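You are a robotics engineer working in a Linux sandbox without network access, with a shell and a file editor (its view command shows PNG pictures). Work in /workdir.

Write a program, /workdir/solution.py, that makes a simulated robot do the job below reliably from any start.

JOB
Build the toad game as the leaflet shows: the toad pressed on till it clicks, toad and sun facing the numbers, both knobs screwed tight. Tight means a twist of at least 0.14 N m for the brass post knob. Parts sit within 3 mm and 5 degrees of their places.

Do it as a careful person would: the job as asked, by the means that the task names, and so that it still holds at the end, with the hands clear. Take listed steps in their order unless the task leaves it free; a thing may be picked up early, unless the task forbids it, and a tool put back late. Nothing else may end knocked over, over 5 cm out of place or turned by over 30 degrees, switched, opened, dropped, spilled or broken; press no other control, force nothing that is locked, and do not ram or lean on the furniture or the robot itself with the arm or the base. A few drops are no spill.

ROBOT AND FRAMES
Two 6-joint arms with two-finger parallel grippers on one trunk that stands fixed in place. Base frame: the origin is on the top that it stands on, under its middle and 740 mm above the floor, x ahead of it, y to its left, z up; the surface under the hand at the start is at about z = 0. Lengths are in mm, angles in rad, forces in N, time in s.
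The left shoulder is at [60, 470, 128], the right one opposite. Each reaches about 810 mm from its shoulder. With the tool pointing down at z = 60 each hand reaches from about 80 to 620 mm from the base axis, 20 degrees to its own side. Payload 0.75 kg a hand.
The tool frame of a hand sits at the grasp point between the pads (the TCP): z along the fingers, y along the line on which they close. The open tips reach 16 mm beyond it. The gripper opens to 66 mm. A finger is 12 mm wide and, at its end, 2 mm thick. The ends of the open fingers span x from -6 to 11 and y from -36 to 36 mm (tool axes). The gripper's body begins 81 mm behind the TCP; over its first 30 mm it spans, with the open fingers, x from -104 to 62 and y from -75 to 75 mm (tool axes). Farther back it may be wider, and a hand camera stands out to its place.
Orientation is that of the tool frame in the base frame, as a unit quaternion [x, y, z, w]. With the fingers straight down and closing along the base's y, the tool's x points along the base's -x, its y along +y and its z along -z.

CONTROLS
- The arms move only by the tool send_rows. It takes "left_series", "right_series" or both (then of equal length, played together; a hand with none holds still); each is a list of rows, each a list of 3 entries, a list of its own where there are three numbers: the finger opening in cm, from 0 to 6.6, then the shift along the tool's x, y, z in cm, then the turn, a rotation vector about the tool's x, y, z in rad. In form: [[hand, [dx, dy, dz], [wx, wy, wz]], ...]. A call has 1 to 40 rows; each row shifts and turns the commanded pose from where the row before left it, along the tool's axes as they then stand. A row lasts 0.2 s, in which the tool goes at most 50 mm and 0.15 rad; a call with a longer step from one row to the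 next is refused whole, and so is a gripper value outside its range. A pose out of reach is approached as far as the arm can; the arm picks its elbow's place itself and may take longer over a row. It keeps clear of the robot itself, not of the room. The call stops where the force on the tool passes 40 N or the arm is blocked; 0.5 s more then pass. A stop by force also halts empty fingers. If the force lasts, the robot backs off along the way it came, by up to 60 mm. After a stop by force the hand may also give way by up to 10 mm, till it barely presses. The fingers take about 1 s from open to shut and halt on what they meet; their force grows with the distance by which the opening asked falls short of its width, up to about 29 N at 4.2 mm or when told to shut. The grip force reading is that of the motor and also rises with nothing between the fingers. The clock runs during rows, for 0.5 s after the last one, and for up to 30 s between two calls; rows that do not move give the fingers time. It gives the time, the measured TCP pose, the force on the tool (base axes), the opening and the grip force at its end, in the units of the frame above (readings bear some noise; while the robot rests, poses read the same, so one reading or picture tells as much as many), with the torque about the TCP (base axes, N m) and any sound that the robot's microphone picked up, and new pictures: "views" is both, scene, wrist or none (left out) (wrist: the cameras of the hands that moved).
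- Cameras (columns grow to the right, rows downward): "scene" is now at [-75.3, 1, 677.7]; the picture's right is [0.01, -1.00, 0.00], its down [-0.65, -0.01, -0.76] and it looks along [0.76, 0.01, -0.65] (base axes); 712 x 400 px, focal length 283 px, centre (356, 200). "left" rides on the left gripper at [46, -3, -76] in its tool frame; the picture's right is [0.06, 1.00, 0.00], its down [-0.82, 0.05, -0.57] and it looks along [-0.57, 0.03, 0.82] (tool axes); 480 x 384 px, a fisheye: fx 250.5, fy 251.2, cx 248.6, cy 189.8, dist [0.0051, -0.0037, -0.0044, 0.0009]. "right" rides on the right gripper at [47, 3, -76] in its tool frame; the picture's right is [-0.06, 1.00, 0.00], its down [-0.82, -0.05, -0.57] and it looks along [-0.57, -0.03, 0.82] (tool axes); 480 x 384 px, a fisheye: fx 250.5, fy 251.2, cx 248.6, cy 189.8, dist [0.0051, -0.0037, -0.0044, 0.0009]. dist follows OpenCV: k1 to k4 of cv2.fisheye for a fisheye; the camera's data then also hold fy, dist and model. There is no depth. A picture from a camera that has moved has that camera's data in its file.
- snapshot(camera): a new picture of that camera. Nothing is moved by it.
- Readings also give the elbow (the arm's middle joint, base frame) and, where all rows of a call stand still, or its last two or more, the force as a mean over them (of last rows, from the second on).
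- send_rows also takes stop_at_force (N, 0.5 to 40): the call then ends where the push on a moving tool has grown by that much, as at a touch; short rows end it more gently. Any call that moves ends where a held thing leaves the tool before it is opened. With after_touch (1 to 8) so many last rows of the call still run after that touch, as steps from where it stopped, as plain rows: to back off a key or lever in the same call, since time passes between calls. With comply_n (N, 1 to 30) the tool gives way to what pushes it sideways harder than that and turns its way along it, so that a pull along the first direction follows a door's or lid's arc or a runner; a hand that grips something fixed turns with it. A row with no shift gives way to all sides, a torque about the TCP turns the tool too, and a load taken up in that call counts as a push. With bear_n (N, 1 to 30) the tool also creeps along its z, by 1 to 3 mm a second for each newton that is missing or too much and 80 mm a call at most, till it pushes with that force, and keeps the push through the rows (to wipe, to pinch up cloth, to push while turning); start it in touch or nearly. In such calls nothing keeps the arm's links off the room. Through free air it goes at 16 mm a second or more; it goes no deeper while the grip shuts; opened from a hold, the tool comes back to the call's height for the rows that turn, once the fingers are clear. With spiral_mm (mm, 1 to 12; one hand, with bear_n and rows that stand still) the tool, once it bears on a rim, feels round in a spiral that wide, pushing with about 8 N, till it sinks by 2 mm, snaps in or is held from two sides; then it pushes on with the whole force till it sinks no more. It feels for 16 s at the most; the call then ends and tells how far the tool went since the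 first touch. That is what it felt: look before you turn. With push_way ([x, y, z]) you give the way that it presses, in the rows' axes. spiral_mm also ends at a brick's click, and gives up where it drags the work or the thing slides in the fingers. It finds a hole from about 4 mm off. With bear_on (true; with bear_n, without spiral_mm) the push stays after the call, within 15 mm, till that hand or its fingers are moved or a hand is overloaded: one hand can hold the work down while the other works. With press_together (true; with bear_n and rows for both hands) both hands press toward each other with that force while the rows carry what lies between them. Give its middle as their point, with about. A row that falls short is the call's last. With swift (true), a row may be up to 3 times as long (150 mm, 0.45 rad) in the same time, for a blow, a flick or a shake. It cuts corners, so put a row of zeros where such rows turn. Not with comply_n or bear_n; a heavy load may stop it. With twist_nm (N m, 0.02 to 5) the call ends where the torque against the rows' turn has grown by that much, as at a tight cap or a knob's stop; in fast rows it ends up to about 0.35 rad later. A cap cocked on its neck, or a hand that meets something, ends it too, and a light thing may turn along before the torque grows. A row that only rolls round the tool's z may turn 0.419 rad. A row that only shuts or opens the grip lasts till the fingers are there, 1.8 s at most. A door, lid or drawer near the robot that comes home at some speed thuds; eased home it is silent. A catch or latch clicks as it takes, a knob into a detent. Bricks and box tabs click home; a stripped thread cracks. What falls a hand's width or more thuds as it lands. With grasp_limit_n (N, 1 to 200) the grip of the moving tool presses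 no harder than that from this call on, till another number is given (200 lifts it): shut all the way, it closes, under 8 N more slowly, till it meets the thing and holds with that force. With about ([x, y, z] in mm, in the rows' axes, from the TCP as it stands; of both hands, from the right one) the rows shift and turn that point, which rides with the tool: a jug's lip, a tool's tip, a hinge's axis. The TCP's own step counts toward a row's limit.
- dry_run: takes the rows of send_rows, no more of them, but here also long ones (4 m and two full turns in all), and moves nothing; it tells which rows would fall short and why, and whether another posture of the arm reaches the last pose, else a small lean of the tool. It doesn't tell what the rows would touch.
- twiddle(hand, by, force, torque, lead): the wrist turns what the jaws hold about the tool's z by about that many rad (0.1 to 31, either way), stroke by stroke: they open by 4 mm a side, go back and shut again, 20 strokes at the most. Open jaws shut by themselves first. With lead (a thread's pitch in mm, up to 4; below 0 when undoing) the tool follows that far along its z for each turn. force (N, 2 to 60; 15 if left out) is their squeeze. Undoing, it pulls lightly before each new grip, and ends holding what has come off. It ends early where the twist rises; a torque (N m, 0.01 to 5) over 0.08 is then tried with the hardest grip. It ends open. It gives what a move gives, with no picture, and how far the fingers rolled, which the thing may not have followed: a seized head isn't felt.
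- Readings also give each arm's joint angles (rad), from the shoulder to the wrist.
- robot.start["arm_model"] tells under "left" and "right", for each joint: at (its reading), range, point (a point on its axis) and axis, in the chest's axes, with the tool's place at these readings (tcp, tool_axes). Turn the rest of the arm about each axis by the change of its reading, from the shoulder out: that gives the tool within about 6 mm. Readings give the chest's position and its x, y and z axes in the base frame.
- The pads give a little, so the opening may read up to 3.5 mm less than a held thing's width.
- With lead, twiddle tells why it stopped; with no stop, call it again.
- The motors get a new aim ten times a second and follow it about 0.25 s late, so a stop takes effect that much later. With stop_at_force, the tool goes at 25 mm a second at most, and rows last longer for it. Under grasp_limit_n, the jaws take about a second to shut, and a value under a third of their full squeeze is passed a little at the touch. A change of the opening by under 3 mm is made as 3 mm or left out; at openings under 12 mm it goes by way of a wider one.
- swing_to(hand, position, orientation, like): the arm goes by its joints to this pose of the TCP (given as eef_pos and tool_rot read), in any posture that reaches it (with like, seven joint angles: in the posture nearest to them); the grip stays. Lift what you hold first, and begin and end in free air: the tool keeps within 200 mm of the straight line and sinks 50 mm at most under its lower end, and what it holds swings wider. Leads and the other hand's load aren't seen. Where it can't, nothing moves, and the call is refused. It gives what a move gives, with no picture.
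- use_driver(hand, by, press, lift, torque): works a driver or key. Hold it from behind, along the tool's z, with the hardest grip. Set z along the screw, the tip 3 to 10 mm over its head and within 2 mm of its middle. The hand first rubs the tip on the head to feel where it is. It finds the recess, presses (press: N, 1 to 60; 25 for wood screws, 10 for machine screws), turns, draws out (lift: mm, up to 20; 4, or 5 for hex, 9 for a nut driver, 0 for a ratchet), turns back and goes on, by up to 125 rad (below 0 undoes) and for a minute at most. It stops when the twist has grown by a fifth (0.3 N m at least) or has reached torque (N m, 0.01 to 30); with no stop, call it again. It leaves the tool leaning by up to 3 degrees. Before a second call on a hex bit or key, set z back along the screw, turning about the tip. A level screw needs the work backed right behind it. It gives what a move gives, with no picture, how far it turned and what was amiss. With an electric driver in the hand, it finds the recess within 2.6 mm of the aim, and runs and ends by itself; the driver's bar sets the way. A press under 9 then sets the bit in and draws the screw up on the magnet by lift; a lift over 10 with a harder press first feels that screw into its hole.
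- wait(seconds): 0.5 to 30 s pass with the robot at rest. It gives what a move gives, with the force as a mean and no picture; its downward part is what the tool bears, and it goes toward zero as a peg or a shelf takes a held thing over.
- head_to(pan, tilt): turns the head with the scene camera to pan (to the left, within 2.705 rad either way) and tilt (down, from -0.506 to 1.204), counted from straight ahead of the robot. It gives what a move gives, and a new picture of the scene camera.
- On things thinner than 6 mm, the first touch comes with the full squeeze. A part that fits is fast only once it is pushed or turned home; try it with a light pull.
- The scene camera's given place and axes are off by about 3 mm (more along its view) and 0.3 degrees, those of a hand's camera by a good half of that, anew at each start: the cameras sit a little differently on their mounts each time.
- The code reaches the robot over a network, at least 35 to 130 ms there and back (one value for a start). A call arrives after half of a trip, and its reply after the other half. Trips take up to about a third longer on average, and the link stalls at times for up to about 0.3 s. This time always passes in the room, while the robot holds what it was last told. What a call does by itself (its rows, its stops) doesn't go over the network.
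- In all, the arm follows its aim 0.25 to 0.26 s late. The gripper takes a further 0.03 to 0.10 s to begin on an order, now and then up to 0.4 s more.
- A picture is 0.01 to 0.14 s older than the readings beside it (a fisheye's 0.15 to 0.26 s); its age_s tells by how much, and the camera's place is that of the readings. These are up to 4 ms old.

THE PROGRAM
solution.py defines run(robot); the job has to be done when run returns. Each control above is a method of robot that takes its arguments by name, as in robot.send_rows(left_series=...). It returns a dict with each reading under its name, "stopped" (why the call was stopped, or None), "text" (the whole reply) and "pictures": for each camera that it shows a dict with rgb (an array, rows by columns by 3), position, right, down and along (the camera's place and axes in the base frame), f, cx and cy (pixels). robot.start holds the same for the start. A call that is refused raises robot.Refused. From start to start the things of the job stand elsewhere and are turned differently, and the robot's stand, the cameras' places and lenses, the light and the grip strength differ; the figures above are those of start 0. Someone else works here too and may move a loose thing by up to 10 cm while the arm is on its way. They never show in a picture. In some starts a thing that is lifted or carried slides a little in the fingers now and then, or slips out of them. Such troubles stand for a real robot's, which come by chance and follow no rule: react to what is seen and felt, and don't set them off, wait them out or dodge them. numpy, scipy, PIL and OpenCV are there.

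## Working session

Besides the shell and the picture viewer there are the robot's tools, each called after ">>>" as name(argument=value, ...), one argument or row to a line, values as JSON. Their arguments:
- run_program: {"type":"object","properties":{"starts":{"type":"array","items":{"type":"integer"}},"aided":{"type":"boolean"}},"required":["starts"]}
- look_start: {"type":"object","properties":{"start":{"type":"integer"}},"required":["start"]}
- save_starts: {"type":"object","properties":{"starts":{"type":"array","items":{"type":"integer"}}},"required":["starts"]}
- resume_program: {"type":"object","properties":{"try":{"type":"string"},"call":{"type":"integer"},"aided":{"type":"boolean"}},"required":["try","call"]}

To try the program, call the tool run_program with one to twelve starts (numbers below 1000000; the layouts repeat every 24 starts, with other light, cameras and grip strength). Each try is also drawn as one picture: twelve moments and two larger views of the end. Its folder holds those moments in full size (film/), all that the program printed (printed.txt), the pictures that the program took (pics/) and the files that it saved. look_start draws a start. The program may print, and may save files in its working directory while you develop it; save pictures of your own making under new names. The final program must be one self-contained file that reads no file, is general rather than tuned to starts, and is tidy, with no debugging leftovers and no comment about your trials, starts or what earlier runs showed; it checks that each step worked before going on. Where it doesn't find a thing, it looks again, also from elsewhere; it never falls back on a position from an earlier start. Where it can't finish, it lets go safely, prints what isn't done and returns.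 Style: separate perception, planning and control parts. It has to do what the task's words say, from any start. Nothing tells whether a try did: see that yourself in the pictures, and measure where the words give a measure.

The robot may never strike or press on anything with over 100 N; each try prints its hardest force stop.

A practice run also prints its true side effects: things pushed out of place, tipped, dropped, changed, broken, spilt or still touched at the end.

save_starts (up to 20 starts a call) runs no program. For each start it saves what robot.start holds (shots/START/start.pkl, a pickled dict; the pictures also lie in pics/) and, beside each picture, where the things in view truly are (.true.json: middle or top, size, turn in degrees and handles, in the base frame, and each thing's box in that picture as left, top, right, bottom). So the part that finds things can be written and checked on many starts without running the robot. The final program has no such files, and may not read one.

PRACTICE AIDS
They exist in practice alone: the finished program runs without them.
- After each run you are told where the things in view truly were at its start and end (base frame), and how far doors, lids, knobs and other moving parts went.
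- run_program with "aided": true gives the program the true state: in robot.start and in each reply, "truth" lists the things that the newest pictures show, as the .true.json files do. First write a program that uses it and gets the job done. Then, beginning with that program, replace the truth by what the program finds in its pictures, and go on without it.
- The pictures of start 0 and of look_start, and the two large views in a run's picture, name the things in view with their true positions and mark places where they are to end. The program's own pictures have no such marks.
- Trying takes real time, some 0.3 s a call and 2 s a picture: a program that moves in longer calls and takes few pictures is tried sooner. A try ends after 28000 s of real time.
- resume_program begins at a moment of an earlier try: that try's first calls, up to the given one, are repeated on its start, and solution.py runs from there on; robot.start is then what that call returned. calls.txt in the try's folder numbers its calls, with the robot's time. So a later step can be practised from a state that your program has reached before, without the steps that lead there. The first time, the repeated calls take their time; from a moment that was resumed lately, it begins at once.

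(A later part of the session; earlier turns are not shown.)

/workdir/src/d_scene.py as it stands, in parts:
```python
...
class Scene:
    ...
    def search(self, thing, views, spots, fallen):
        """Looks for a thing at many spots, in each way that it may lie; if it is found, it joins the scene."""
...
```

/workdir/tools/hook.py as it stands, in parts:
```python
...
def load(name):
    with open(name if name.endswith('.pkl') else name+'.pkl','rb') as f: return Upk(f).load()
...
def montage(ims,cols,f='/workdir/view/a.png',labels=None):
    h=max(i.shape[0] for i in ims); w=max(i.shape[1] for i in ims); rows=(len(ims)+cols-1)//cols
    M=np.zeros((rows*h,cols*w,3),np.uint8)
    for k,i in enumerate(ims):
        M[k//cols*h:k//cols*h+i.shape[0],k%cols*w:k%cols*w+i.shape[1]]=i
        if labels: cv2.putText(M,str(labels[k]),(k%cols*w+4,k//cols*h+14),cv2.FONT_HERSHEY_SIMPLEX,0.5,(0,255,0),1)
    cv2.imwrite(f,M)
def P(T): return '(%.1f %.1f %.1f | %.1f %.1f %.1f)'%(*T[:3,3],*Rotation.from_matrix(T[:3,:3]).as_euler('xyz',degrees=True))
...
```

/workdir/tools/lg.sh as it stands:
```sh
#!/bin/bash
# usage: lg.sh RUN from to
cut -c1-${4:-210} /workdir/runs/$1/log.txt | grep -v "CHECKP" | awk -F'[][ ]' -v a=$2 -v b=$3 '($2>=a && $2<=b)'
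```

```bash
cd /workdir; tools/lg.sh 053_start203 290 375 190; echo ...; tools/lg.sh 053_start203 540 626 190
```

```text
[290 528 1546] watch x -0.1..0.2 y 0.2..0.5 z 49.9..50.7 | x 0.2..0.4 y 1.2..1.5 z 48.9..49.8 [0.86 0.97]
[291 528 1548] slow swing 2.0
[300 538 1566] watch x -0.5..-0.4 y 0.2..0.4 z 49.6..50.1 | x -0.8..-0.7 y 0.4..0.6 z 48.6..49.5 [0.89 0.97]
[301 538 1568] slow swing 2.1
[305 544 1575] lowered (0.01 0.52 0.19 | 0.21 -0.07 -0.01) [-1.1 -1.2  0.1]
[309 547 1582] watch x -0.0..0.2 y -0.6..-0.3 z 40.3..41.1 | x -0.2..-0.1 y 0.2..0.3 z 39.2..40.8 [0.88 0.98]
[314 552 1595] watch x -0.1..0.1 y -0.4..-0.1 z 11.4..12.2 | x -0.9..-0.4 y -1.1..-0.4 z 7.7..9.3 [0.91 0.98]
[315 552 1597] slow swing 2.2
[320 558 1607] watch x -0.3..-0.3 y -0.1..-0.1 z 9.7..10.2 | x 0.2..0.4 y -1.0..-0.8 z 10.9..11.6 [0.87 0.98]
[321 558 1609] slow swing 2.0
[328 566 1623] watch x 0.1..0.4 y -0.0..0.4 z 10.6..11.4 | x 0.5..1.1 y -0.0..0.7 z 9.9..11.3 [0.91 0.98]
[329 566 1627] slow swing 2.5
[335 574 1638] watch x 0.1..0.3 y -0.1..0.2 z 10.1..10.6 | x -0.4..-0.3 y 0.1..0.3 z 10.5..10.9 [0.92 0.98]
[336 574 1641] slow swing 2.5
[340 580 1647] lowered (0.82 0.43 -2.09 | -0.15 0.17 0.13) [0.5 0.7 0.5]
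[344 583 1654] watch x -0.3..0.2 y -0.8..-0.2 z 2.9..3.8 | x 0.2..0.5 y 0.3..0.8 z 1.7..4.4 [0.92 0.98]
[345 583 1656] slow swing 1.7
[347 587 1660] lowered (0.94 -0.51 -2.27 | 0.15 0.05 -0.18) [-1.3 -1.8  4.7]
[347 587 1660] INSERTED deck x -0.2..0.5 y 0.2..1.0 z -0.3..0.1
[353 592 1670] watch x -0.2..0.5 y 0.2..1.0 z -0.3..0.1 | x -0.6..-0.3 y -0.1..0.3 z 0.4..0.8 [0.92 0.98]
[353 592 1671] sight deck True [0.92 0.98] (431.4 10.3 58.6 | 0.1 -0.1 91.1) x -0.7..-0.3 y -0.1..0.3 z 0.4..0.9
[353 592 1671]   true cabinet [430.0, 11.0, 59.0] 91.0 0 [0.0, 117.0] believed (431.5 10.8 -0.0 | -0.0 -0.0 90.9) [432.  11.  58.]
[353 592 1671]   true deck [430.0, 11.0, 75.0] 91.0 0 [58.0, 92.0] believed (431.5 10.8 58.0 | -0.0 -0.0 90.9) [432.  11.  75.]
[353 592 1671] ===== ferry knob
[354 592 1674] table [('cabinet', 0.93), ('deck tray', 0.92), ('leaflet', 0.83), ('board tray', 0.93)]
[354 592 1674] ROUTE knob left fit inf pad[-2  0  7] lean50 w25 (328.8 133.5 106.0 | -0.0 0.0 -89.0) None
[354 592 1674] PRINT Trouble: there is no way to bring the knob to its place.
[355 592 1676] table [('cabinet', 0.93), ('deck tray', 0.92), ('leaflet', 0.84), ('board tray', 0.93)]
[355 592 1680] ROUTE knob right rest 36.2 pad[ 0  3 15] lean0 w25 (370.0 -27.5 66.0 | 0.0 0.0 135.0) None
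[359 606 1692] sight knob True [0.89 0.89] (590.8 -308.8 4.7 | 2.9 0.8 -0.2) 
[360 608 1694] settle miss right 3.2 [0.3 0.  3.2] [2.1 0.6 3. ] q [0.27 0.8  0.91 0.05 1.42 1.84] dq [-1. -7.  3.  4. -2. -1.] bias [-3. -0.  4.  2. -2. -3.]
[362 610 1697] sight knob True [0.89 0.87] (591.3 -308.5 5.8 | 2.4 0.3 -0.1) 
[367 616 1704] fingers 0 [26.0]
[370 618 1710] sight knob True [0.87 0.88] (591.9 -308.8 30.6 | 2.2 0.2 -0.1) 
[370 618 1715] ROUTE knob right rest 25.5 pad[ 0  4 17] lean1 w26 (370.0 -27.5 66.0 | 0.0 0.0 -90.0) None
[374 636 1743] sight knob True [0.84 0.91] (369.0 -28.5 88.8 | -3.3 -0.5 -90.2) 
...
[543 923 2280] lowered (-0.17 -0.17 0.62 | -0.05 0.02 -0.00) [-0.6 -0.4  1.5]
[547 926 2292] watch x -0.3..-0.3 y -0.2..-0.1 z 11.4..11.4 | x 0.1..0.1 y -0.1..0.0 z 11.1..11.2 [0.9  0.96]
[548 926 2296] slow swing 1.8
[552 932 2307] lowered (2.01 0.13 -2.28 | -0.23 0.26 -0.04) [ 1.7 -0.5  5.4]
[552 932 2307] INSERTED wheel x -0.1..-0.1 y 0.1..0.2 z 0.5..0.7
[558 938 2329] watch x -0.1..-0.1 y 0.1..0.2 z 0.5..0.7 | x -0.9..-0.9 y 0.9..1.7 z -1.5..-0.5 [0.82 0.93]
[558 938 2330] sight wheel True [0.85 0.94] (476.0 13.4 71.5 | -5.1 1.9 -89.1) x -1.1..-1.1 y 0.9..1.6 z -2.1..-0.7
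[558 938 2330]   true cabinet [430.0, 11.0, 59.0] 91.0 0 [0.0, 117.0] believed (429.9 10.2 0.0 | -0.0 0.0 91.6) [430.  10.  58.]
[558 938 2330]   true wheel [476.0, 13.0, 84.0] 91.0 11 [71.0, 97.0] believed (476.0 13.4 71.5 | -5.1 1.9 -89.1) [477.  13.  82.]
[558 938 2330] ===== build_in bridge
[560 946 2344] REPLY send_rows stopped in row 23 (left hand): the arm was blocked; the commanded pose is now the measured one | ["left joints allow a turn about the tool's z of: [0.0, 0.0]",
[560 946 2344] PRINT Trouble: the left arm was stopped on its way.
[563 948 2348] slow swing 2.2
[567 957 2358] find_near leaflet True (204.7 108.3 0.0 | 0.0 0.0 75.2) [0.59 1.  ]
[567 957 2358] table [('cabinet', 0.93), ('deck tray', 0.93), ('leaflet', 0.59), ('board tray', 0.63)]
[567 957 2358] ROUTE bridge left fit 2.8 pad[ 0  0 33] lean21 w12 (475.0 82.1 66.0 | 0.0 0.0 91.0) None
[567 957 2358] ROUTE bridge left fit 7.4 pad[ 0  0 33] lean50 w12 (477.6 -57.9 66.0 | 0.0 0.0 91.0) None
[567 957 2358] ROUTE bridge left fit 2.6 pad[ 0  0 33] lean21 w12 (475.0 82.1 66.0 | 0.0 0.0 91.0) None
[567 957 2358] ROUTE bridge left fit 7.5 pad[ 0  0 33] lean50 w12 (477.6 -57.9 66.0 | 0.0 0.0 91.0) None
[567 957 2358] ROUTE bridge left fit 2.6 pad[ 0  0 33] lean21 w12 (475.0 82.1 66.0 | 0.0 0.0 91.0) None
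[571 962 2366] sight bridge True [0.76 0.85] (608.2 234.7 5.4 | -2.4 2.1 -90.6) 
[571 962 2366] PRINT Trouble: the bridge lies otherwise than planned.
[572 962 2370] table [('cabinet', 0.93), ('deck tray', 0.93), ('leaflet', 0.52), ('board tray', 0.68)]
[572 962 2370] ROUTE bridge left fit 2.9 pad[ 0  0 33] lean21 w12 (476.5 81.8 66.0 | 0.0 0.0 91.0) None
[572 962 2370] ROUTE bridge left fit 7.4 pad[ 0  0 33] lean50 w12 (478.9 -58.2 66.0 | 0.0 0.0 91.0) None
[572 962 2370] ROUTE bridge left fit 2.9 pad[ 0  0 33] lean21 w12 (476.5 81.8 66.0 | 0.0 0.0 91.0) None
[572 962 2370] ROUTE bridge left fit 8.2 pad[ 0  0 33] lean50 w12 (478.9 -58.2 66.0 | 0.0 0.0 91.0) None
[572 962 2370] ROUTE bridge left fit 2.9 pad[ 0  0 33] lean21 w12 (476.5 81.8 66.0 | 0.0 0.0 91.0) None
[576 969 2377] sight bridge True [0.67 0.84] (652.4 270.7 0.1 | -3.1 -1.4 83.9) 
[576 969 2377] PRINT Trouble: the bridge lies otherwise than planned.
[577 969 2379] table [('cabinet', 0.93), ('deck tray', 0.93), ('leaflet', 0.59), ('board tray', 0.84)]
[577 969 2379] ROUTE bridge left fit 8.9 pad[ 0  0 33] lean31 w12 (475.4 81.7 66.0 | 0.0 0.0 91.1) None
[577 969 2381] ROUTE bridge left rest 17.1 pad[ 0  0 33] lean31 w12 (362.5 -45.0 66.0 | 0.0 0.0 90.0) None
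[577 969 2381] ROUTE bridge left fit 3.3 pad[ 0  0 33] lean21 w12 (475.4 81.7 66.0 | 0.0 0.0 91.1) None
[577 969 2381] ROUTE bridge left fit 9.6 pad[ 0  0 33] lean50 w12 (478.0 -58.3 66.0 | -0.0 -0.0 -88.9) None
[577 969 2381] ROUTE bridge left fit 3.3 pad[ 0  0 33] lean21 w12 (475.4 81.7 66.0 | 0.0 0.0 91.1) None
[581 976 2388] sight bridge True [0.72 0.85] (626.7 238.4 5.7 | -1.8 2.0 -89.8) 
[583 978 2391] settle miss left 359.4 [-135.8   81.3  322.1] [ 4.1 -1.   1.7] q [ 0.41  0.33  0.58 -0.2   1.94  0.35] dq [   73.  -432.  -381.  -354.   807. -1474.] bias [ 6. -6. -6. -6.  6.
[585 980 2394] sight bridge True [0.71 0.87] (627.5 238.6 5.7 | -1.8 2.0 -89.8) 
[593 990 2406] settle miss left 382.1 [-145.8   87.4  341.6] [ 3.6 -2.   1.4] q [ 0.4   0.29  0.66 -0.19  1.9   0.37] dq [   66.  -526.  -279.  -343.   796. -1459.] bias [ 6. -6. -6. -6.  6.
[593 990 2406] PRINT Trouble: the hand did not get round the bridge.
[595 992 2409] table [('cabinet', 0.93), ('deck tray', 0.93), ('leaflet', 0.59), ('board tray', 0.91)]
[595 992 2409] ROUTE bridge left fit inf pad[ 0  0 33] lean50 w12 (475.4 81.5 66.0 | -0.0 -0.0 -89.0) None
[595 992 2409] ROUTE bridge left fit inf pad[ 0  0 33] lean50 w12 (477.9 -58.5 66.0 | -0.0 -0.0 -89.0) None
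[595 992 2409] ROUTE bridge left fit 3.9 pad[ 0  0 33] lean21 w12 (475.4 81.5 66.0 | -0.0 -0.0 -89.0) None
[595 992 2409] ROUTE bridge left fit 10.3 pad[ 0  0 33] lean40 w12 (477.9 -58.5 66.0 | -0.0 -0.0 -89.0) None
[595 992 2410] ROUTE bridge left fit 3.9 pad[ 0  0 33] lean21 w12 (475.4 81.5 66.0 | -0.0 -0.0 -89.0) None
[599 996 2416] sight bridge True [0.69 0.86] (630.4 238.2 2.9 | -0.9 2.2 -89.9) 
[600 998 2417] settle miss left 410.4 [-159.1   95.8  365.5] [-4.1  1.8 -4.3] q [ 0.42  0.38  0.32 -0.25  2.1   0.16] dq [  75. -388. -639. -393.  988. 1464.] bias [ 6. -6. -6. -6.  6.  0.]
[602 999 2420] sight bridge True [0.74 0.89] (631.8 237.5 2.9 | -0.9 2.2 -90.0) 
[607 1006 2427] settle miss left 453.8 [-186.    99.5  401.3] [-3.   2.3 -2.4] q [ 0.45  0.41  0.2  -0.28  2.2   0.21] dq [ 100. -420. -722. -424. 1110. 1521.] bias [ 6. -6. -6. -6.  6.  6.]
[607 1006 2427] PRINT Trouble: the hand did not get round the bridge.
[609 1008 2430] table [('cabinet', 0.93), ('deck tray', 0.93), ('leaflet', 0.56), ('board tray', 0.91)]
[609 1008 2430] ROUTE bridge left fit inf pad[ 0  0 33] lean50 w12 (476.1 81.6 66.0 | -0.0 -0.0 -89.0) None
[609 1008 2430] ROUTE bridge left fit inf pad[ 0  0 33] lean50 w12 (478.4 -58.3 66.0 | -0.0 -0.0 -89.0) None
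[609 1008 2430] ROUTE bridge left fit 6.6 pad[ 0  0 33] lean33 w12 (476.1 81.6 66.0 | 0.0 0.0 91.0) None
[609 1008 2431] ROUTE bridge left fit 11.4 pad[ 0  0 33] lean40 w12 (478.4 -58.3 66.0 | -0.0 -0.0 -89.0) None
[609 1008 2431] ROUTE bridge left fit 6.6 pad[ 0  0 33] lean33 w12 (476.1 81.6 66.0 | 0.0 0.0 91.0) None
[613 1012 2436] sight bridge True [0.71 0.88] (630.8 237.4 2.1 | -0.7 2.3 -90.2) 
[615 1015 2439] settle miss left 398.2 [-164.9   76.6  355.1] [ 7.1 -4.7  7.7] q [ 0.42  0.31  0.52 -0.2   2.02  0.39] dq [  190.  -439.  -562.  -695.  1001. -1140.] bias [ 6. -6. -6. -6.  6
[617 1016 2443] sight bridge True [0.74 0.91] (630.7 238.1 2.1 | -0.7 2.3 -90.2) 
[625 1028 2455] settle miss left 434.1 [-182.6   89.5  384.3] [ 5.4 -2.3  7.1] q [ 0.44  0.23  0.62 -0.22  1.97  0.36] dq [  192.  -569.  -440.  -720.   984. -1173.] bias [ 6. -6. -6. -6.  6
[625 1028 2455] PRINT Trouble: the hand did not get round the bridge.
[625 1028 2455] PRINT Stopped there were too many troubles with one step
[625 1028 2455] ===== clear_hands ()
[626 1029 2456] PRINT open {'bridge': 2, 'sun board': 1, 'side board': 2, 'knob': 2} calls 626 t 1029 real 2456
```

```bash
cd /workdir; tools/lg.sh 053_start203 375 460 170 | grep -v "slow swing"; sed -n '556,586p' runs/053_start203/calls.txt | cut -c1-150; grep -a "^\[560" runs/053_start203/log.txt | cut -c1-900
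```

```text
[377 642 1756] in hand (0.00 0.00 0.00 | 0.00 0.00 0.00)
[377 642 1756] sight knob True [0.76 0.91] (367.9 -28.5 89.0 | -4.2 -0.5 -90.4) 
[377 642 1756] observed 2 x 1.1..1.2 y -0.6..0.0 z 22.6..22.7 (1.21 0.41 -0.98 | -0.17 -4.73 0.53) [0.95 0.98]
[383 652 1774] lowered (2.06 1.10 -4.18 | 0.07 0.16 0.25) [1.6 1.5 9.9]
[386 657 1789] ROUTE knob left rest 12.6 pad[ 1  2 13] lean30 w25 (487.5 205.0 5.0 | 0.0 0.0 90.0) None
[391 682 1812] sight knob True [0.92 0.93] (370.5 -28.5 65.9 | 0.2 -0.0 -89.7) 
[392 684 1814] settle miss left 3.1 [ 0.1  2.6 -1.6] [-3.   6.5 -0.3] q [ 1.13  0.51  1.35 -0.39  0.88 -2.36] dq [-2. -5. 14. -4. -6. -0.] bias [-0.  0.  1.  1.  2. -3.]
[394 686 1817] sight knob True [0.94 0.94] (370.3 -28.6 66.0 | 0.2 -0.1 -89.6) 
[399 692 1825] fingers 0 [24.0]
[402 695 1833] sight knob True [0.88 0.95] (370.0 -26.0 90.9 | -0.3 0.2 -89.7) 
[402 695 1840] ROUTE knob left rest 11.3 pad[ 1  2 12] lean30 w24 (535.0 277.5 5.0 | 0.0 0.0 -120.0) None
[405 714 1875] sight knob True [0.87 0.93] (120.3 -149.0 26.2 | 0.1 -0.1 -89.8) 
[409 724 1895] in hand (0.85 -0.38 3.18 | -1.10 0.33 -0.22)
[409 724 1896] sight knob True [0.86 0.92] (120.2 -149.0 26.3 | -0.3 0.0 -89.9) 
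[409 724 1896] observed 2 x -1.0..-1.0 y 0.2..0.3 z 26.3..26.3 (0.56 0.40 -0.68 | -0.09 0.66 -0.21) None
[411 729 1905] settle miss left 3.6 [-2.1  1.3 10.3] [-1.4  0.3  2.3] q [ 1.63  0.91  0.85 -0.51  1.18 -1.89] dq [  1. -18.  -3.  13.  18. -18.] bias [ 1. -9.  7.  1.  6.
[414 731 1910] REFUSED swing_to it found no way there; nothing moved
[416 732 1913] REFUSED swing_to it found no way there; nothing moved
[418 733 1915] REFUSED swing_to it found no way there; nothing moved
[420 734 1918] REFUSED swing_to it found no way there; nothing moved
[422 736 1920] REFUSED swing_to it found no way there; nothing moved
[424 737 1923] REFUSED swing_to it found no way there; nothing moved
[425 738 1924] lowered (4.42 -0.77 -12.08 | -0.04 -0.56 0.18) [-0.5 -2.2  1.3]
[428 742 1930] ===== build_in toad
[430 744 1934] table [('cabinet', 0.9), ('deck tray', 0.92), ('leaflet', 0.74), ('board tray', 0.94)]
[430 744 1934] ROUTE toad right fit 5.2 pad[ 0  0 14] lean20 w45 (401.8 10.3 66.0 | 0.0 0.0 91.0) None
[434 755 1948] sight toad True [0.74 0.94] (578.3 -202.5 5.0 | 0.0 -0.0 90.6) 
[437 760 1954] sight toad True [0.72 0.94] (578.4 -202.1 5.0 | 0.0 -0.0 89.9) 
[441 764 1960] settle miss right 1.6 [-0.5 -1.  -1.2] [-6.5 -2.9 -0.5] q [ 0.51  0.69  1.26 -0.13  0.87  0.37] dq [-0. -1.  7. -4. -4.  6.] bias [-1. -3. 10. -4. -7.  1.]
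[442 766 1963] fingers 0 [41.2]
[445 769 1972] in hand (0.00 0.00 0.00 | 0.00 0.00 0.00)
[445 769 1972] sight toad True [0.77 0.9 ] (575.7 -204.1 27.4 | 3.4 -0.8 93.6) 
[445 769 1972] ROUTE toad right fit 3.9 pad[ 0  0 12] lean22 w41 (401.1 11.5 66.0 | -0.0 0.0 91.1) None
[449 778 1990] in hand (0.00 0.00 0.00 | 0.00 0.00 0.00)
[449 778 1990] sight toad True [0.75 0.9 ] (399.6 10.7 89.5 | 0.1 -0.0 92.7) 
[458 793 2022] in hand (-0.97 1.34 -6.32 | 0.75 1.04 -1.43)
[458 793 2023] sight toad True [0.74 0.89] (399.2 10.7 89.5 | 0.2 -0.0 92.5) 
[458 793 2023] observed 3 x 0.3..1.5 y 1.6..2.6 z 23.2..23.4 (0.60 -0.43 -1.18 | -4.25 2.19 -5.72) [0.92 0.98]
556 947.9 s snapshot
557 949.8 s swing_to
558 950.8 s send_rows
559 955.4 s send_rows
560 956.7 s wait
561 957.0 s snapshot
562 960.0 s send_rows
563 961.0 s send_rows
564 962.3 s wait
565 962.6 s snapshot
566 964.3 s snapshot
567 966.5 s send_rows
568 967.5 s send_rows
569 968.8 s wait
570 969.1 s snapshot
571 969.9 s snapshot
572 973.2 s send_rows
573 974.2 s send_rows
574 975.5 s wait
575 975.8 s snapshot
576 977.0 s send_rows
577 978.5 s send_rows
578 979.7 s wait
579 980.0 s snapshot
580 981.7 s send_rows
581 982.6 s send_rows
582 983.6 s send_rows
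583 985.2 s send_rows
584 986.4 s send_rows
585 987.6 s send_rows
586 988.6 s send_rows
[560 946 2344] REPLY send_rows stopped in row 23 (left hand): the arm was blocked; the commanded pose is now the measured one | ["left joints allow a turn about the tool's z of: [0.0, 0.0]", 'the left upper arm leant on something, up to 34 N', 'hardest press of base, trunk or arm so far: 47 N', 'stops so far: 1', 'stopped in row 23 (left hand): the arm was blocked; the commanded pose is now the measured one']
[560 946 2344] PRINT Trouble: the left arm was stopped on its way.
```

View /workdir/runs/053_start203/film.png

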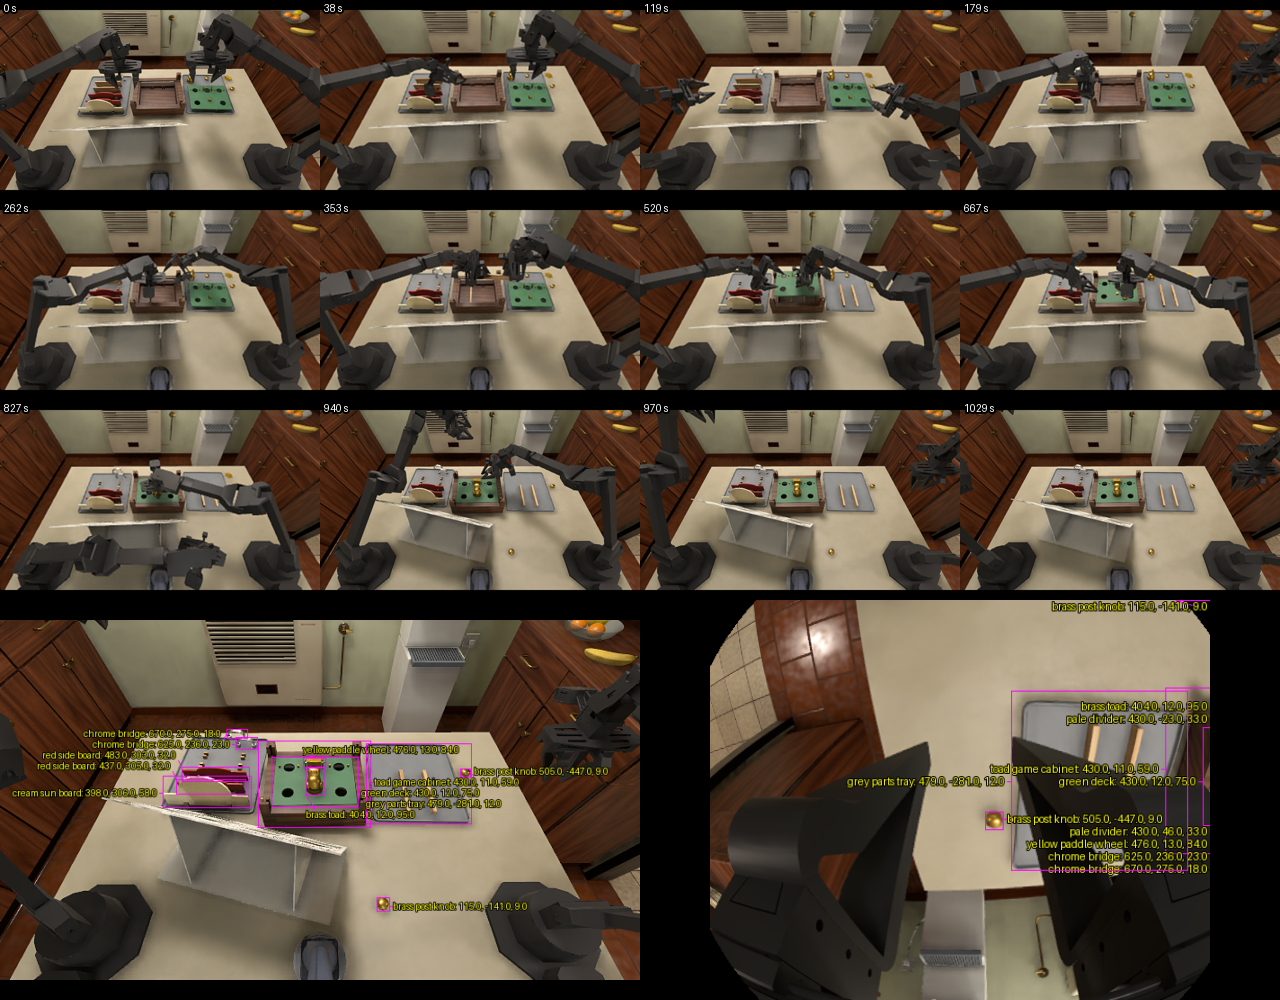

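```bash
cd /workdir; ls runs/053_start203/film runs/053_start203/*.pkl | grep -v "/v[0-3]" | xargs -n1 basename | tr '\n' ' '; tools/lg.sh 053_start203 460 545 150 | grep -v "slow swing" | cut -c1-150; python3 - <<'E'
exec(open('/workdir/tools/mv.py').read())
import re
d='/workdir/runs/053_start203/'
ims=[];lab=[]
for f in sorted(glob.glob(d+'v*.pkl'),key=lambda f:int(re.search(r'v(\d+)',f.split('/')[-1])[1])):
    n=int(re.search(r'v(\d+)',f.split('/')[-1])[1])
    if n>=428:
        v=load(f)
        if v.picture.lens is None: ims.append(cv2.resize(v.picture.rgb[:,:,::-1],None,fx=.75,fy=.75)); lab.append(n)
montage(ims[:9],3,labels=lab)
E
```

```text
c0.pkl c152.pkl c258.pkl c353.pkl c428.pkl c47.pkl c499.pkl c558.pkl c625.pkl c67.pkl v402.pkl v405.pkl v409.pkl v430.pkl v434.pkl v437.pkl v445.pkl v449.pkl v454.pkl v458.pkl v464.pkl v466.pkl v469.pkl v471.pkl v478.pkl v480.pkl v488.pkl v489.pkl v493.pkl v501.pkl v505.pkl v508.pkl v514.pkl v518.pkl v522.pkl v525.pkl v529.pkl v531.pkl v536.pkl v538.pkl v545.pkl v547.pkl v557.pkl v558.pkl v559.pkl v562.pkl v567.pkl v571.pkl v572.pkl v576.pkl v577.pkl v581.pkl v585.pkl v595.pkl v599.pkl v602.pkl v609.pkl v613.pkl v617.pkl film: 00_0s.png 01_38s.png 02_119s.png 03_179s.png 04_262s.png 05_353s.png 06_520s.png 07_667s.png 08_827s.png 09_940s.png 10_970s.png 11_1029s.png [466 803 2043] in hand (-0.97 4.84 9.06 | 9.04 1.98 0.57)
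[466 803 2043] sight toad True [0.76 0.9 ] (402.6 10.4 88.5 | -0.3 -0.7 91.0) 
[466 803 2043] watch x 0.2..0.5 y -0.0..0.2 z 14.1..14.3 | x 1.1..1.3 y -1.4..-1.3 z 21.9..22.7 [0.76 0.9 ]
[471 811 2056] watch x 0.2..0.4 y -0.1..0.1 z 14.6..14.8 | x -0.1..0.2 y 0.0..0.3 z 13.1..13.2 [0.75 0.9 ]
[476 817 2068] lowered (0.62 0.50 -1.28 | -0.16 0.15 -0.34) [1.  1.3 0.6]
[480 820 2076] watch x 0.3..0.6 y 1.0..1.3 z 5.8..6.0 | x -0.1..0.6 y 0.8..1.5 z 4.9..5.2 [0.73 0.91]
[483 824 2084] lowered (-1.04 0.23 -4.45 | -0.25 -0.27 -0.24) [-0.4 -1.6  3.2]
[483 824 2084] INSERTED toad x 0.2..0.5 y 0.6..0.8 z 1.8..2.2
[489 830 2097] watch x 0.2..0.5 y 0.6..0.8 z 1.8..2.2 | x -0.6..1.3 y -0.4..1.4 z 0.7..2.4 [0.76 0.87]
[489 830 2097] sight toad True [0.77 0.87] (400.2 9.7 67.9 | 2.4 -0.4 93.6) x -0.7..1.6 y -0.3..1.8 z 0.4..2.8
[489 830 2097]   true cabinet [430.0, 11.0, 59.0] 91.0 0 [0.0, 117.0] believed (430.8 10.1 -0.0 | 0.0 -0.0 91.0) [431.  10.  58.]
[489 830 2097]   true toad [403.0, 12.0, 96.0] 92.0 0 [67.0, 124.0] believed (401.0 9.4 66.1 | 0.0 -0.0 91.0) [404.   9.  94.]
[496 843 2114] REPLY send_rows None | ["right joints allow a turn about the tool's z of: [1.745, -4.189]", 'heard: snap']
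[499 847 2121] ===== build_in wheel
[501 848 2123] table [('cabinet', 0.93), ('deck tray', 0.92), ('leaflet', 0.75), ('board tray', 0.94)]
[501 848 2123] ROUTE wheel right fit 7.0 pad[ 0  0 15] lean40 w22 (477.0 11.4 72.8 | -0.0 0.0 -89.1) None
[505 858 2134] sight wheel True [0.81 0.93] (600.3 -448.8 -1.6 | 0.2 0.6 -136.6) 
[508 862 2139] sight wheel True [0.85 0.94] (599.7 -449.1 -0.6 | -0.1 0.8 -136.8) 
[511 867 2145] fingers 0 [18.8]
[514 870 2151] sight wheel True [0.89 0.94] (599.3 -450.3 27.7 | -0.3 2.2 -136.7) 
[514 870 2151] ROUTE wheel right fit 3.9 pad[-1  0 14] lean39 w19 (476.8 11.2 72.8 | 0.0 0.0 -89.0) None
[518 878 2166] sight wheel True [0.9  0.94] (477.1 10.3 105.1 | -0.0 -0.0 -88.9) 
[525 898 2210] in hand (-0.94 -0.31 -3.56 | -0.24 -0.80 0.17)
[525 898 2211] sight wheel True [0.91 0.93] (476.5 9.6 105.2 | 0.1 -0.2 -88.8) 
[525 898 2211] observed 3 x 1.4..1.4 y -0.5..-0.4 z 32.0..32.3 (0.90 -0.16 -2.14 | 0.48 1.05 0.01) [0.92 0.95]
[531 909 2243] watch x -0.2..-0.2 y -0.0..0.2 z 21.9..22.0 | x 1.0..1.0 y 0.7..0.7 z 25.2..25.3 [0.87 0.94]
[538 916 2265] watch x -0.0..-0.0 y -0.4..-0.3 z 22.2..22.3 | x -0.5..-0.5 y -0.3..-0.0 z 22.7..23.0 [0.9  0.95]
[543 923 2280] lowered (-0.17 -0.17 0.62 | -0.05 0.02 -0.00) [-0.6 -0.4  1.5]
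```

```bash
cd /workdir; python3 - <<'E'
exec(open('/workdir/tools/mv.py').read())
d='/workdir/runs/053_start203/'
ims=[cv2.imread(d+'film/'+f) for f in ('08_827s.png','09_940s.png')]+[load(d+'v%d'%n).picture.rgb[:,:,::-1] for n in (501,559,562,595)]
print([i.shape for i in ims])
montage([cv2.resize(i,(712,400)) for i in ims],2,labels=['827s','940s',501,559,562,595])
for c in (428,499,558):
    J=load(d+'c%d'%c); print(c,[ (np.round(a.posture,2),P(a.T)) for a in J.station.arms])
E
```

```text
[(400, 640, 3), (400, 640, 3), (400, 712, 3), (400, 712, 3), (400, 712, 3), (400, 712, 3)]
428 [(array([ 1.66,  0.86,  0.85, -0.48,  1.29, -1.92]), '(97.1 -130.6 63.8 | -176.9 -28.0 -31.5)'), (array([0.45, 0.11, 2.52, 1.21, 1.24, 1.88]), '(177.2 -217.5 68.6 | -117.1 -11.6 39.7)')]
499 [(array([ 1.63,  1.09,  0.29, -0.46,  1.57, -1.95]), '(109.8 -155.8 95.0 | 179.4 -28.5 -22.6)'), (array([ 1.11,  0.64,  0.95, -0.51,  1.29,  1.17]), '(397.4 9.2 158.2 | 178.9 32.5 -179.1)')]
558 [(array([ 0.61,  0.68,  0.36,  0.49,  1.33, -0.83]), '(519.6 40.2 347.4 | 160.8 48.4 84.5)'), (array([0.65, 0.65, 1.09, 0.63, 1.04, 1.98]), '(477.0 -26.2 129.2 | 180.0 -40.1 91.2)')]
```

View /workdir/view/a.png

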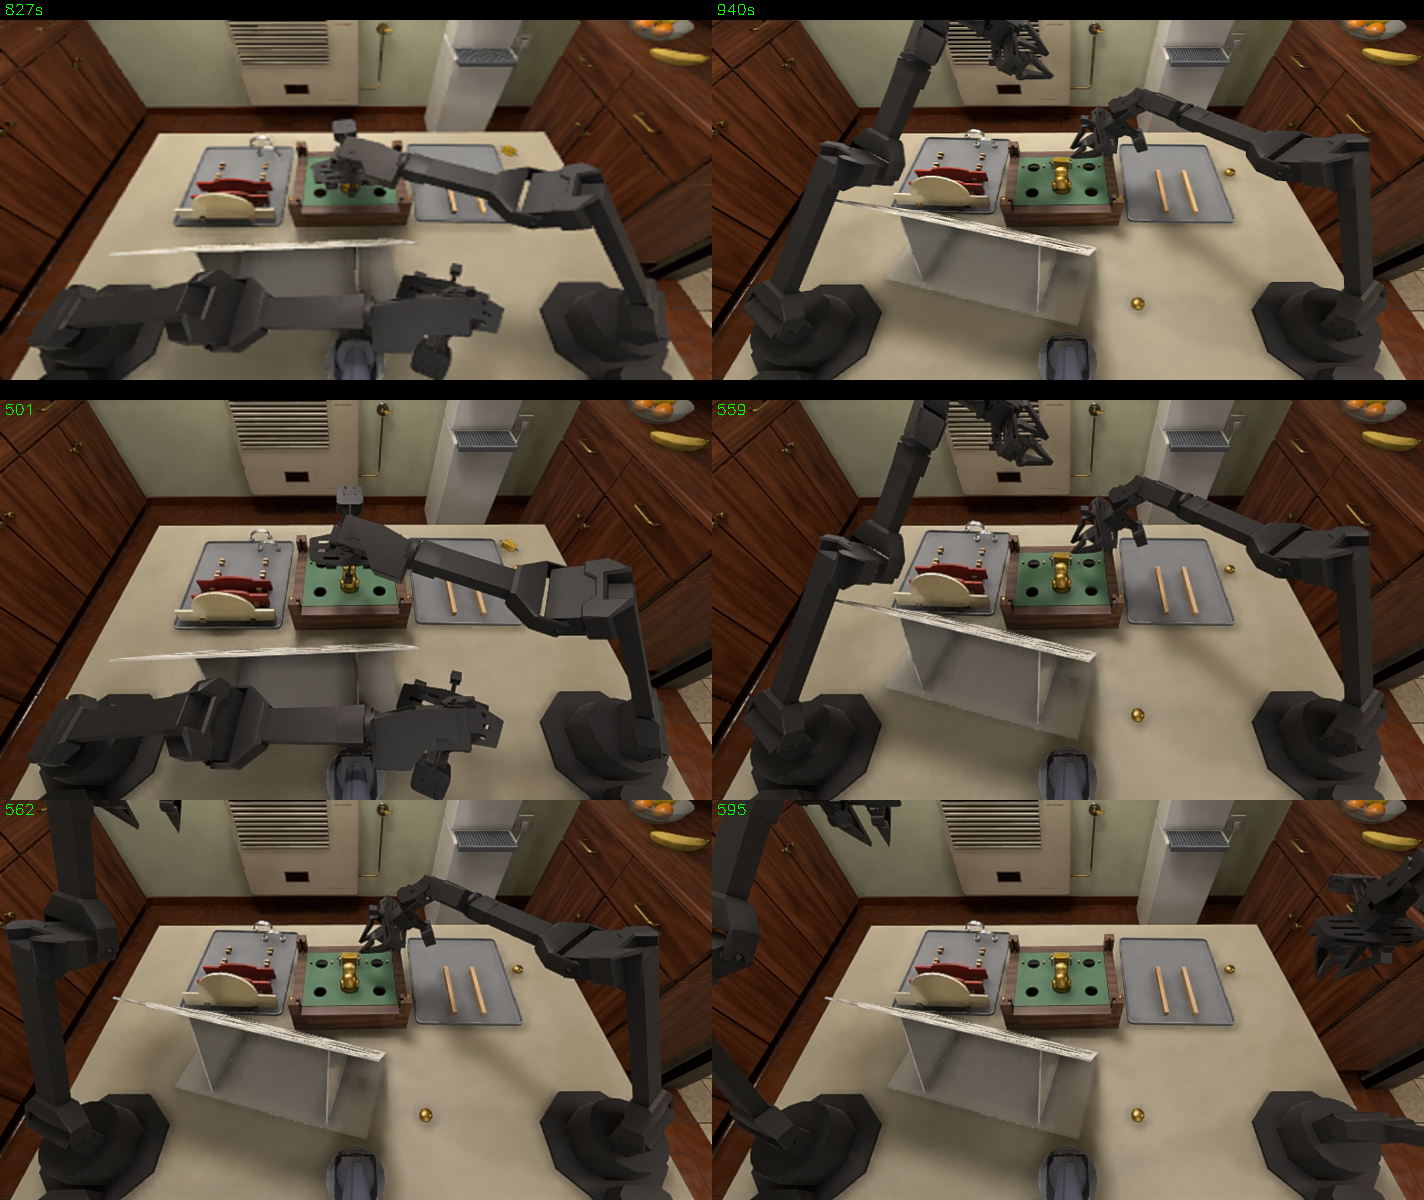

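```bash
cd /workdir; tools/lg.sh 053_start206 395 432 190 | grep -v "slow swing"; echo; tools/lg.sh 053_start212 390 430 190 | grep -v "slow swing"
```

```text
[397 710 1841] lowered (1.22 1.83 -5.95 | -0.41 0.45 -0.04) [ 2.5  3.  13.1]
[400 714 1859] ROUTE knob left rest 12.3 pad[-2  2 13] lean20 w25 (307.5 167.5 0.0 | 0.0 0.0 30.0) None
[405 739 1883] sight knob True [0.88 0.95] (363.0 1.8 66.1 | 0.1 0.1 134.9) 
[406 741 1886] settle miss left 2.8 [-2.5  1.  -0.3] [-0.9  1.2  1.6] q [0.91 0.52 1.27 0.25 1.1  2.39] dq [ 2. -2.  2. -1.  9.  5.] bias [-0. -1.  3. -2.  1.  1.]
[408 743 1889] sight knob True [0.85 0.97] (363.3 2.2 66.3 | 0.1 0.0 134.7) 
[411 747 1894] fingers 0 [24.1]
[414 750 1902] sight knob True [0.81 0.92] (363.4 3.1 91.2 | -1.6 -1.8 135.3) 
[414 750 1909] ROUTE knob left rest 11.0 pad[-2  2 11] lean22 w24 (307.5 165.0 0.0 | 0.0 0.0 75.0) None
[417 764 1935] sight knob True [0.89 0.93] (545.5 475.9 29.1 | -0.7 -0.8 135.4) 
[418 767 1939] sight knob True [0.88 0.92] (545.4 475.9 31.8 | 0.1 0.0 135.4) 
[418 767 1939] observed 1 x 0.4..0.4 y -0.9..-0.9 z 31.8..31.8 (0.16 -0.25 0.70 | 0.54 -1.30 0.20) None
[418 767 1939] PRINT Trouble: the knob sits askew in the hand.
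[421 769 1945] table [('cabinet', 0.93), ('deck tray', 0.95), ('leaflet', 0.63), ('board tray', 0.93)]
[421 769 1950] ROUTE knob left rest 9.9 pad[-1  2 14] lean21 w24 (467.5 382.5 5.0 | 0.0 0.0 135.0) None
[424 778 1963] sight knob True [0.88 0.92] (544.6 476.9 27.9 | -1.1 -0.9 135.4) 
[424 778 1963] sight knob True [0.88 0.92] (544.4 476.8 29.0 | -0.3 -0.1 135.3) 
[424 778 1963] observed 1 x 1.6..1.6 y -0.9..-0.8 z 29.0..29.0 (0.29 -0.22 0.43 | 0.79 -0.98 0.26) None
[424 778 1963] PRINT Trouble: the knob sits askew in the hand.
[427 780 1968] table [('cabinet', 0.93), ('deck tray', 0.95), ('leaflet', 0.63), ('board tray', 0.94)]
[427 780 1974] ROUTE knob left rest 10.0 pad[-1  1 13] lean21 w24 (467.5 382.5 5.0 | 0.0 0.0 135.0) None
[430 790 1989] sight knob True [0.88 0.93] (545.0 475.7 25.4 | -0.9 -0.9 135.3) 
[430 790 1989] sight knob True [0.88 0.93] (544.9 475.6 26.1 | -0.1 0.2 135.2) 
[430 790 1989] observed 1 x 0.5..0.5 y -0.3..-0.3 z 26.1..26.1 (0.19 -0.20 0.60 | 1.07 -1.15 0.42) None
[430 790 1989] PRINT Trouble: the knob sits askew in the hand.

[393 719 1847] sight knob True [0.78 0.94] (365.5 40.6 66.3 | 0.0 -0.1 89.7) 
[396 723 1852] sight knob True [0.78 0.93] (365.6 40.8 66.5 | -0.0 -0.2 89.7) 
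[399 728 1858] fingers 0 [25.8]
[402 731 1865] sight knob True [0.85 0.93] (366.7 40.0 91.4 | -0.8 1.2 89.6) 
[402 731 1866] ROUTE knob left fit 0.3 pad[ 3  1 12] lean1 w26 (323.5 123.5 106.0 | -0.0 -0.0 168.0) None
[405 738 1877] sight knob True [0.82 0.96] (295.6 279.3 27.8 | 0.3 -1.4 89.7) 
[409 746 1893] in hand (-7.91 -2.71 -4.09 | -5.34 20.53 -0.43)
[409 746 1893] sight knob True [0.7  0.98] (298.6 273.3 22.3 | -5.5 19.5 88.6) 
[409 746 1893] observed 2 x -1.7..1.4 y -3.6..-2.8 z 21.7..22.3 (-1.06 0.05 1.52 | -0.56 -1.32 -0.34) None
[409 746 1893] PRINT Trouble: the knob sits askew in the hand.
[412 751 1902] table [('cabinet', 0.92), ('deck tray', 0.93), ('leaflet', 0.83), ('board tray', 0.93)]
[412 751 1908] ROUTE knob left rest 9.2 pad[ 5  2 21] lean22 w26 (315.0 272.5 0.0 | 0.0 0.0 45.0) None
[415 761 1926] in hand (0.46 0.51 11.12 | -5.22 16.88 0.31)
[415 761 1927] sight knob True [0.84 0.88] (291.5 285.7 40.0 | -9.8 29.9 87.3) 
[418 765 1936] in hand (0.00 -0.00 0.00 | 0.00 0.00 0.00)
[418 765 1936] sight knob True [0.7  0.86] (292.1 285.7 38.4 | -9.0 28.8 88.1) 
[418 765 1936] observed 2 x 1.4..2.9 y 0.4..0.9 z 37.8..37.9 (-0.34 -0.19 1.43 | -0.44 5.91 -0.57) None
[424 775 1953] lowered (1.42 1.61 -4.14 | -0.28 -0.09 -0.07) [-4.   4.  13.4]
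[427 779 1958] ===== build_in toad
[429 780 1961] table [('cabinet', 0.92), ('deck tray', 0.93), ('leaflet', 0.83), ('board tray', 0.89)]
[429 780 1962] ROUTE toad right fit 3.6 pad[ 0  0 14] lean20 w45 (401.9 2.5 66.0 | 0.0 0.0 93.3) None
```

```bash
cd /workdir; tools/lg.sh 053_start212 985 1612 150 | grep -v "slow swing\|watch\|sight\|true knob\|fingers\|lowered" | sed 's/| \[.*//' | cut -c1-150 | head -120
```

```text
[989 1654 3511] stroke False 5.2 False
[998 1672 3543] stroke False 4.2 False
[1007 1688 3572] stroke False 3.4 False
[1016 1707 3618] stroke False 2.8 False
[1025 1726 3662] stroke False 2.0 False
[1031 1739 3687] REPLY send_rows stopped in row 15 (right hand): the torque grew by the amount asked; the commanded pose is now the measured one 
[1034 1742 3697] tighten True 0.23
[1036 1744 3703] stroke True 1.1 False
[1042 1753 3719] REPLY send_rows stopped in row 3 (right hand): the torque grew by the amount asked; the commanded pose is now the measured one 
[1053 1765 3755] tighten False 0.10
[1055 1767 3761] stroke False 0.8 True
[1062 1776 3777] REPLY send_rows stopped in row 2 (right hand): the torque grew by the amount asked; the commanded pose is now the measured one 
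[1073 1788 3818] tighten False 0.17
[1075 1790 3825] stroke False 0.7 False
[1081 1798 3841] REPLY send_rows stopped in row 3 (right hand): the torque grew by the amount asked; the commanded pose is now the measured one 
[1087 1805 3863] tighten True 0.25
[1089 1807 3869] stroke True 0.8 False
[1096 1816 3886] REPLY send_rows stopped in row 3 (right hand): the torque grew by the amount asked; the commanded pose is now the measured one 
[1107 1829 3925] tighten False 0.01
[1109 1831 3932] stroke False 0.7 True
[1115 1838 3947] REPLY send_rows stopped in row 2 (right hand): the torque grew by the amount asked; the commanded pose is now the measured one 
[1126 1850 3987] tighten False 0.24
[1128 1854 3997] stroke False 1.0 False
[1135 1863 4016] REPLY send_rows stopped in row 3 (right hand): the torque grew by the amount asked; the commanded pose is now the measured one 
[1139 1868 4032] tighten True 0.24
[1141 1871 4038] stroke True 0.8 False
[1141 1871 4038] PRINT Trouble: the knob did not become tight.
[1146 1876 4048] table [('cabinet', 0.94), ('deck tray', 0.93), ('leaflet', 0.83), ('board tray', 0.94)]
[1158 1899 4082] REPLY send_rows stopped in row 2 (right hand): the torque grew by the amount asked; the commanded pose is now the measured one 
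[1169 1911 4123] tighten False 0.01
[1171 1914 4130] stroke False 0.7 False
[1179 1924 4152] REPLY send_rows stopped in row 3 (right hand): the torque grew by the amount asked; the commanded pose is now the measured one 
[1185 1931 4175] tighten True 0.26
[1187 1934 4182] stroke True 0.8 False
[1194 1943 4200] REPLY send_rows stopped in row 3 (right hand): the torque grew by the amount asked; the commanded pose is now the measured one 
[1205 1956 4240] tighten False 0.10
[1207 1958 4245] stroke False 0.8 True
[1214 1966 4261] REPLY send_rows stopped in row 2 (right hand): the torque grew by the amount asked; the commanded pose is now the measured one 
[1218 1971 4275] tighten True 0.22
[1220 1973 4281] stroke True 0.9 False
[1227 1982 4297] REPLY send_rows stopped in row 3 (right hand): the torque grew by the amount asked; the commanded pose is now the measured one 
[1238 1993 4332] tighten False 0.05
[1240 1996 4339] stroke False 0.8 True
[1247 2004 4354] REPLY send_rows stopped in row 2 (right hand): the torque grew by the amount asked; the commanded pose is now the measured one 
[1258 2016 4391] tighten False 0.02
[1260 2018 4397] stroke False 0.9 False
[1266 2024 4409] REPLY send_rows stopped in row 2 (right hand): the torque grew by the amount asked; the commanded pose is now the measured one 
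[1270 2029 4421] tighten True 0.28
[1272 2031 4426] stroke True 0.6 False
[1279 2038 4439] REPLY send_rows stopped in row 3 (right hand): the torque grew by the amount asked; the commanded pose is now the measured one 
[1282 2042 4447] tighten True 0.38
[1284 2044 4453] stroke True 0.9 True
[1287 2048 4456] ===== build_in knob
[1289 2049 4459] table [('cabinet', 0.94), ('deck tray', 0.93), ('leaflet', 0.82), ('board tray', 0.94)]
[1289 2049 4459] ROUTE knob left fit 2.4 pad[-3 -1 12] lean0 w25 (322.6 122.6 106.0 | 0.0 -0.0 -26.7) None
[1302 2070 4483] ROUTE knob left fit 0.7 pad[-2 -1 12] lean7 w24 (322.6 122.6 106.0 | 0.0 0.0 138.3) None
[1315 2101 4534] in hand (0.25 0.47 -2.90 | 0.29 -1.41 -0.13)
[1315 2101 4534] observed 3 x -0.0..0.2 y 0.4..0.4 z 28.1..28.1 (1.68 0.06 -1.98 | 0.49 -7.36 -0.53) [0.89 0.75]
[1336 2127 4599] INSERTED knob x -0.4..-0.3 y 0.3..0.3 z 7.8..7.8
[1356 2161 4662] stroke False 7.4 False
[1366 2181 4712] stroke False 5.8 False
[1374 2196 4745] stroke False 4.9 False
[1383 2212 4777] stroke False 4.4 False
[1392 2227 4809] stroke False 3.7 False
[1401 2246 4852] stroke False 2.8 False
[1410 2264 4895] stroke False 1.9 False
[1418 2282 4935] REPLY send_rows stopped in row 30 (left hand): the torque grew by the amount asked; the commanded pose is now the measured one 
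[1424 2289 4956] tighten True 0.27
[1426 2291 4962] stroke True 1.0 False
[1433 2301 4979] REPLY send_rows stopped in row 3 (left hand): the torque grew by the amount asked; the commanded pose is now the measured one 
[1444 2313 5014] tighten False 0.03
[1446 2315 5020] stroke False 0.6 True
[1454 2324 5035] REPLY send_rows stopped in row 2 (left hand): the torque grew by the amount asked; the commanded pose is now the measured one 
[1465 2336 5068] tighten False 0.17
[1467 2338 5074] stroke False 0.2 False
[1473 2346 5090] REPLY send_rows stopped in row 3 (left hand): the torque grew by the amount asked; the commanded pose is now the measured one 
[1477 2350 5103] tighten True 0.23
[1479 2352 5109] stroke True 0.7 False
[1485 2359 5122] REPLY send_rows stopped in row 3 (left hand): the torque grew by the amount asked; the commanded pose is now the measured one 
[1496 2371 5157] tighten False 0.03
[1498 2374 5164] stroke False 0.7 True
[1506 2383 5180] REPLY send_rows stopped in row 3 (left hand): the torque grew by the amount asked; the commanded pose is now the measured one 
[1517 2395 5216] tighten True 0.25
[1519 2397 5223] stroke True 0.8 False
[1526 2406 5239] REPLY send_rows stopped in row 3 (left hand): the torque grew by the amount asked; the commanded pose is now the measured one 
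[1537 2417 5274] tighten False 0.05
[1539 2420 5280] stroke False 0.6 True
[1539 2420 5280] PRINT Trouble: the knob did not become tight.
[1544 2425 5287] table [('cabinet', 0.91), ('deck tray', 0.94), ('leaflet', 0.83), ('board tray', 0.92)]
[1556 2446 5316] REPLY send_rows stopped in row 3 (left hand): the torque grew by the amount asked; the commanded pose is now the measured one 
[1567 2458 5350] tighten False 0.25
[1569 2461 5357] stroke False 0.6 False
[1577 2470 5371] REPLY send_rows stopped in row 3 (left hand): the torque grew by the amount asked; the commanded pose is now the measured one 
[1587 2481 5403] tighten True 0.22
[1589 2483 5409] stroke True 0.2 False
[1595 2491 5421] REPLY send_rows stopped in row 3 (left hand): the torque grew by the amount asked; the commanded pose is now the measured one 
[1606 2503 5455] tighten True 0.22
[1608 2505 5459] stroke True 0.2 True
[1611 2510 5463] ===== clear_hands ()
[1612 2513 5466] PRINT open {} calls 1612 t 2513 real 5466
```

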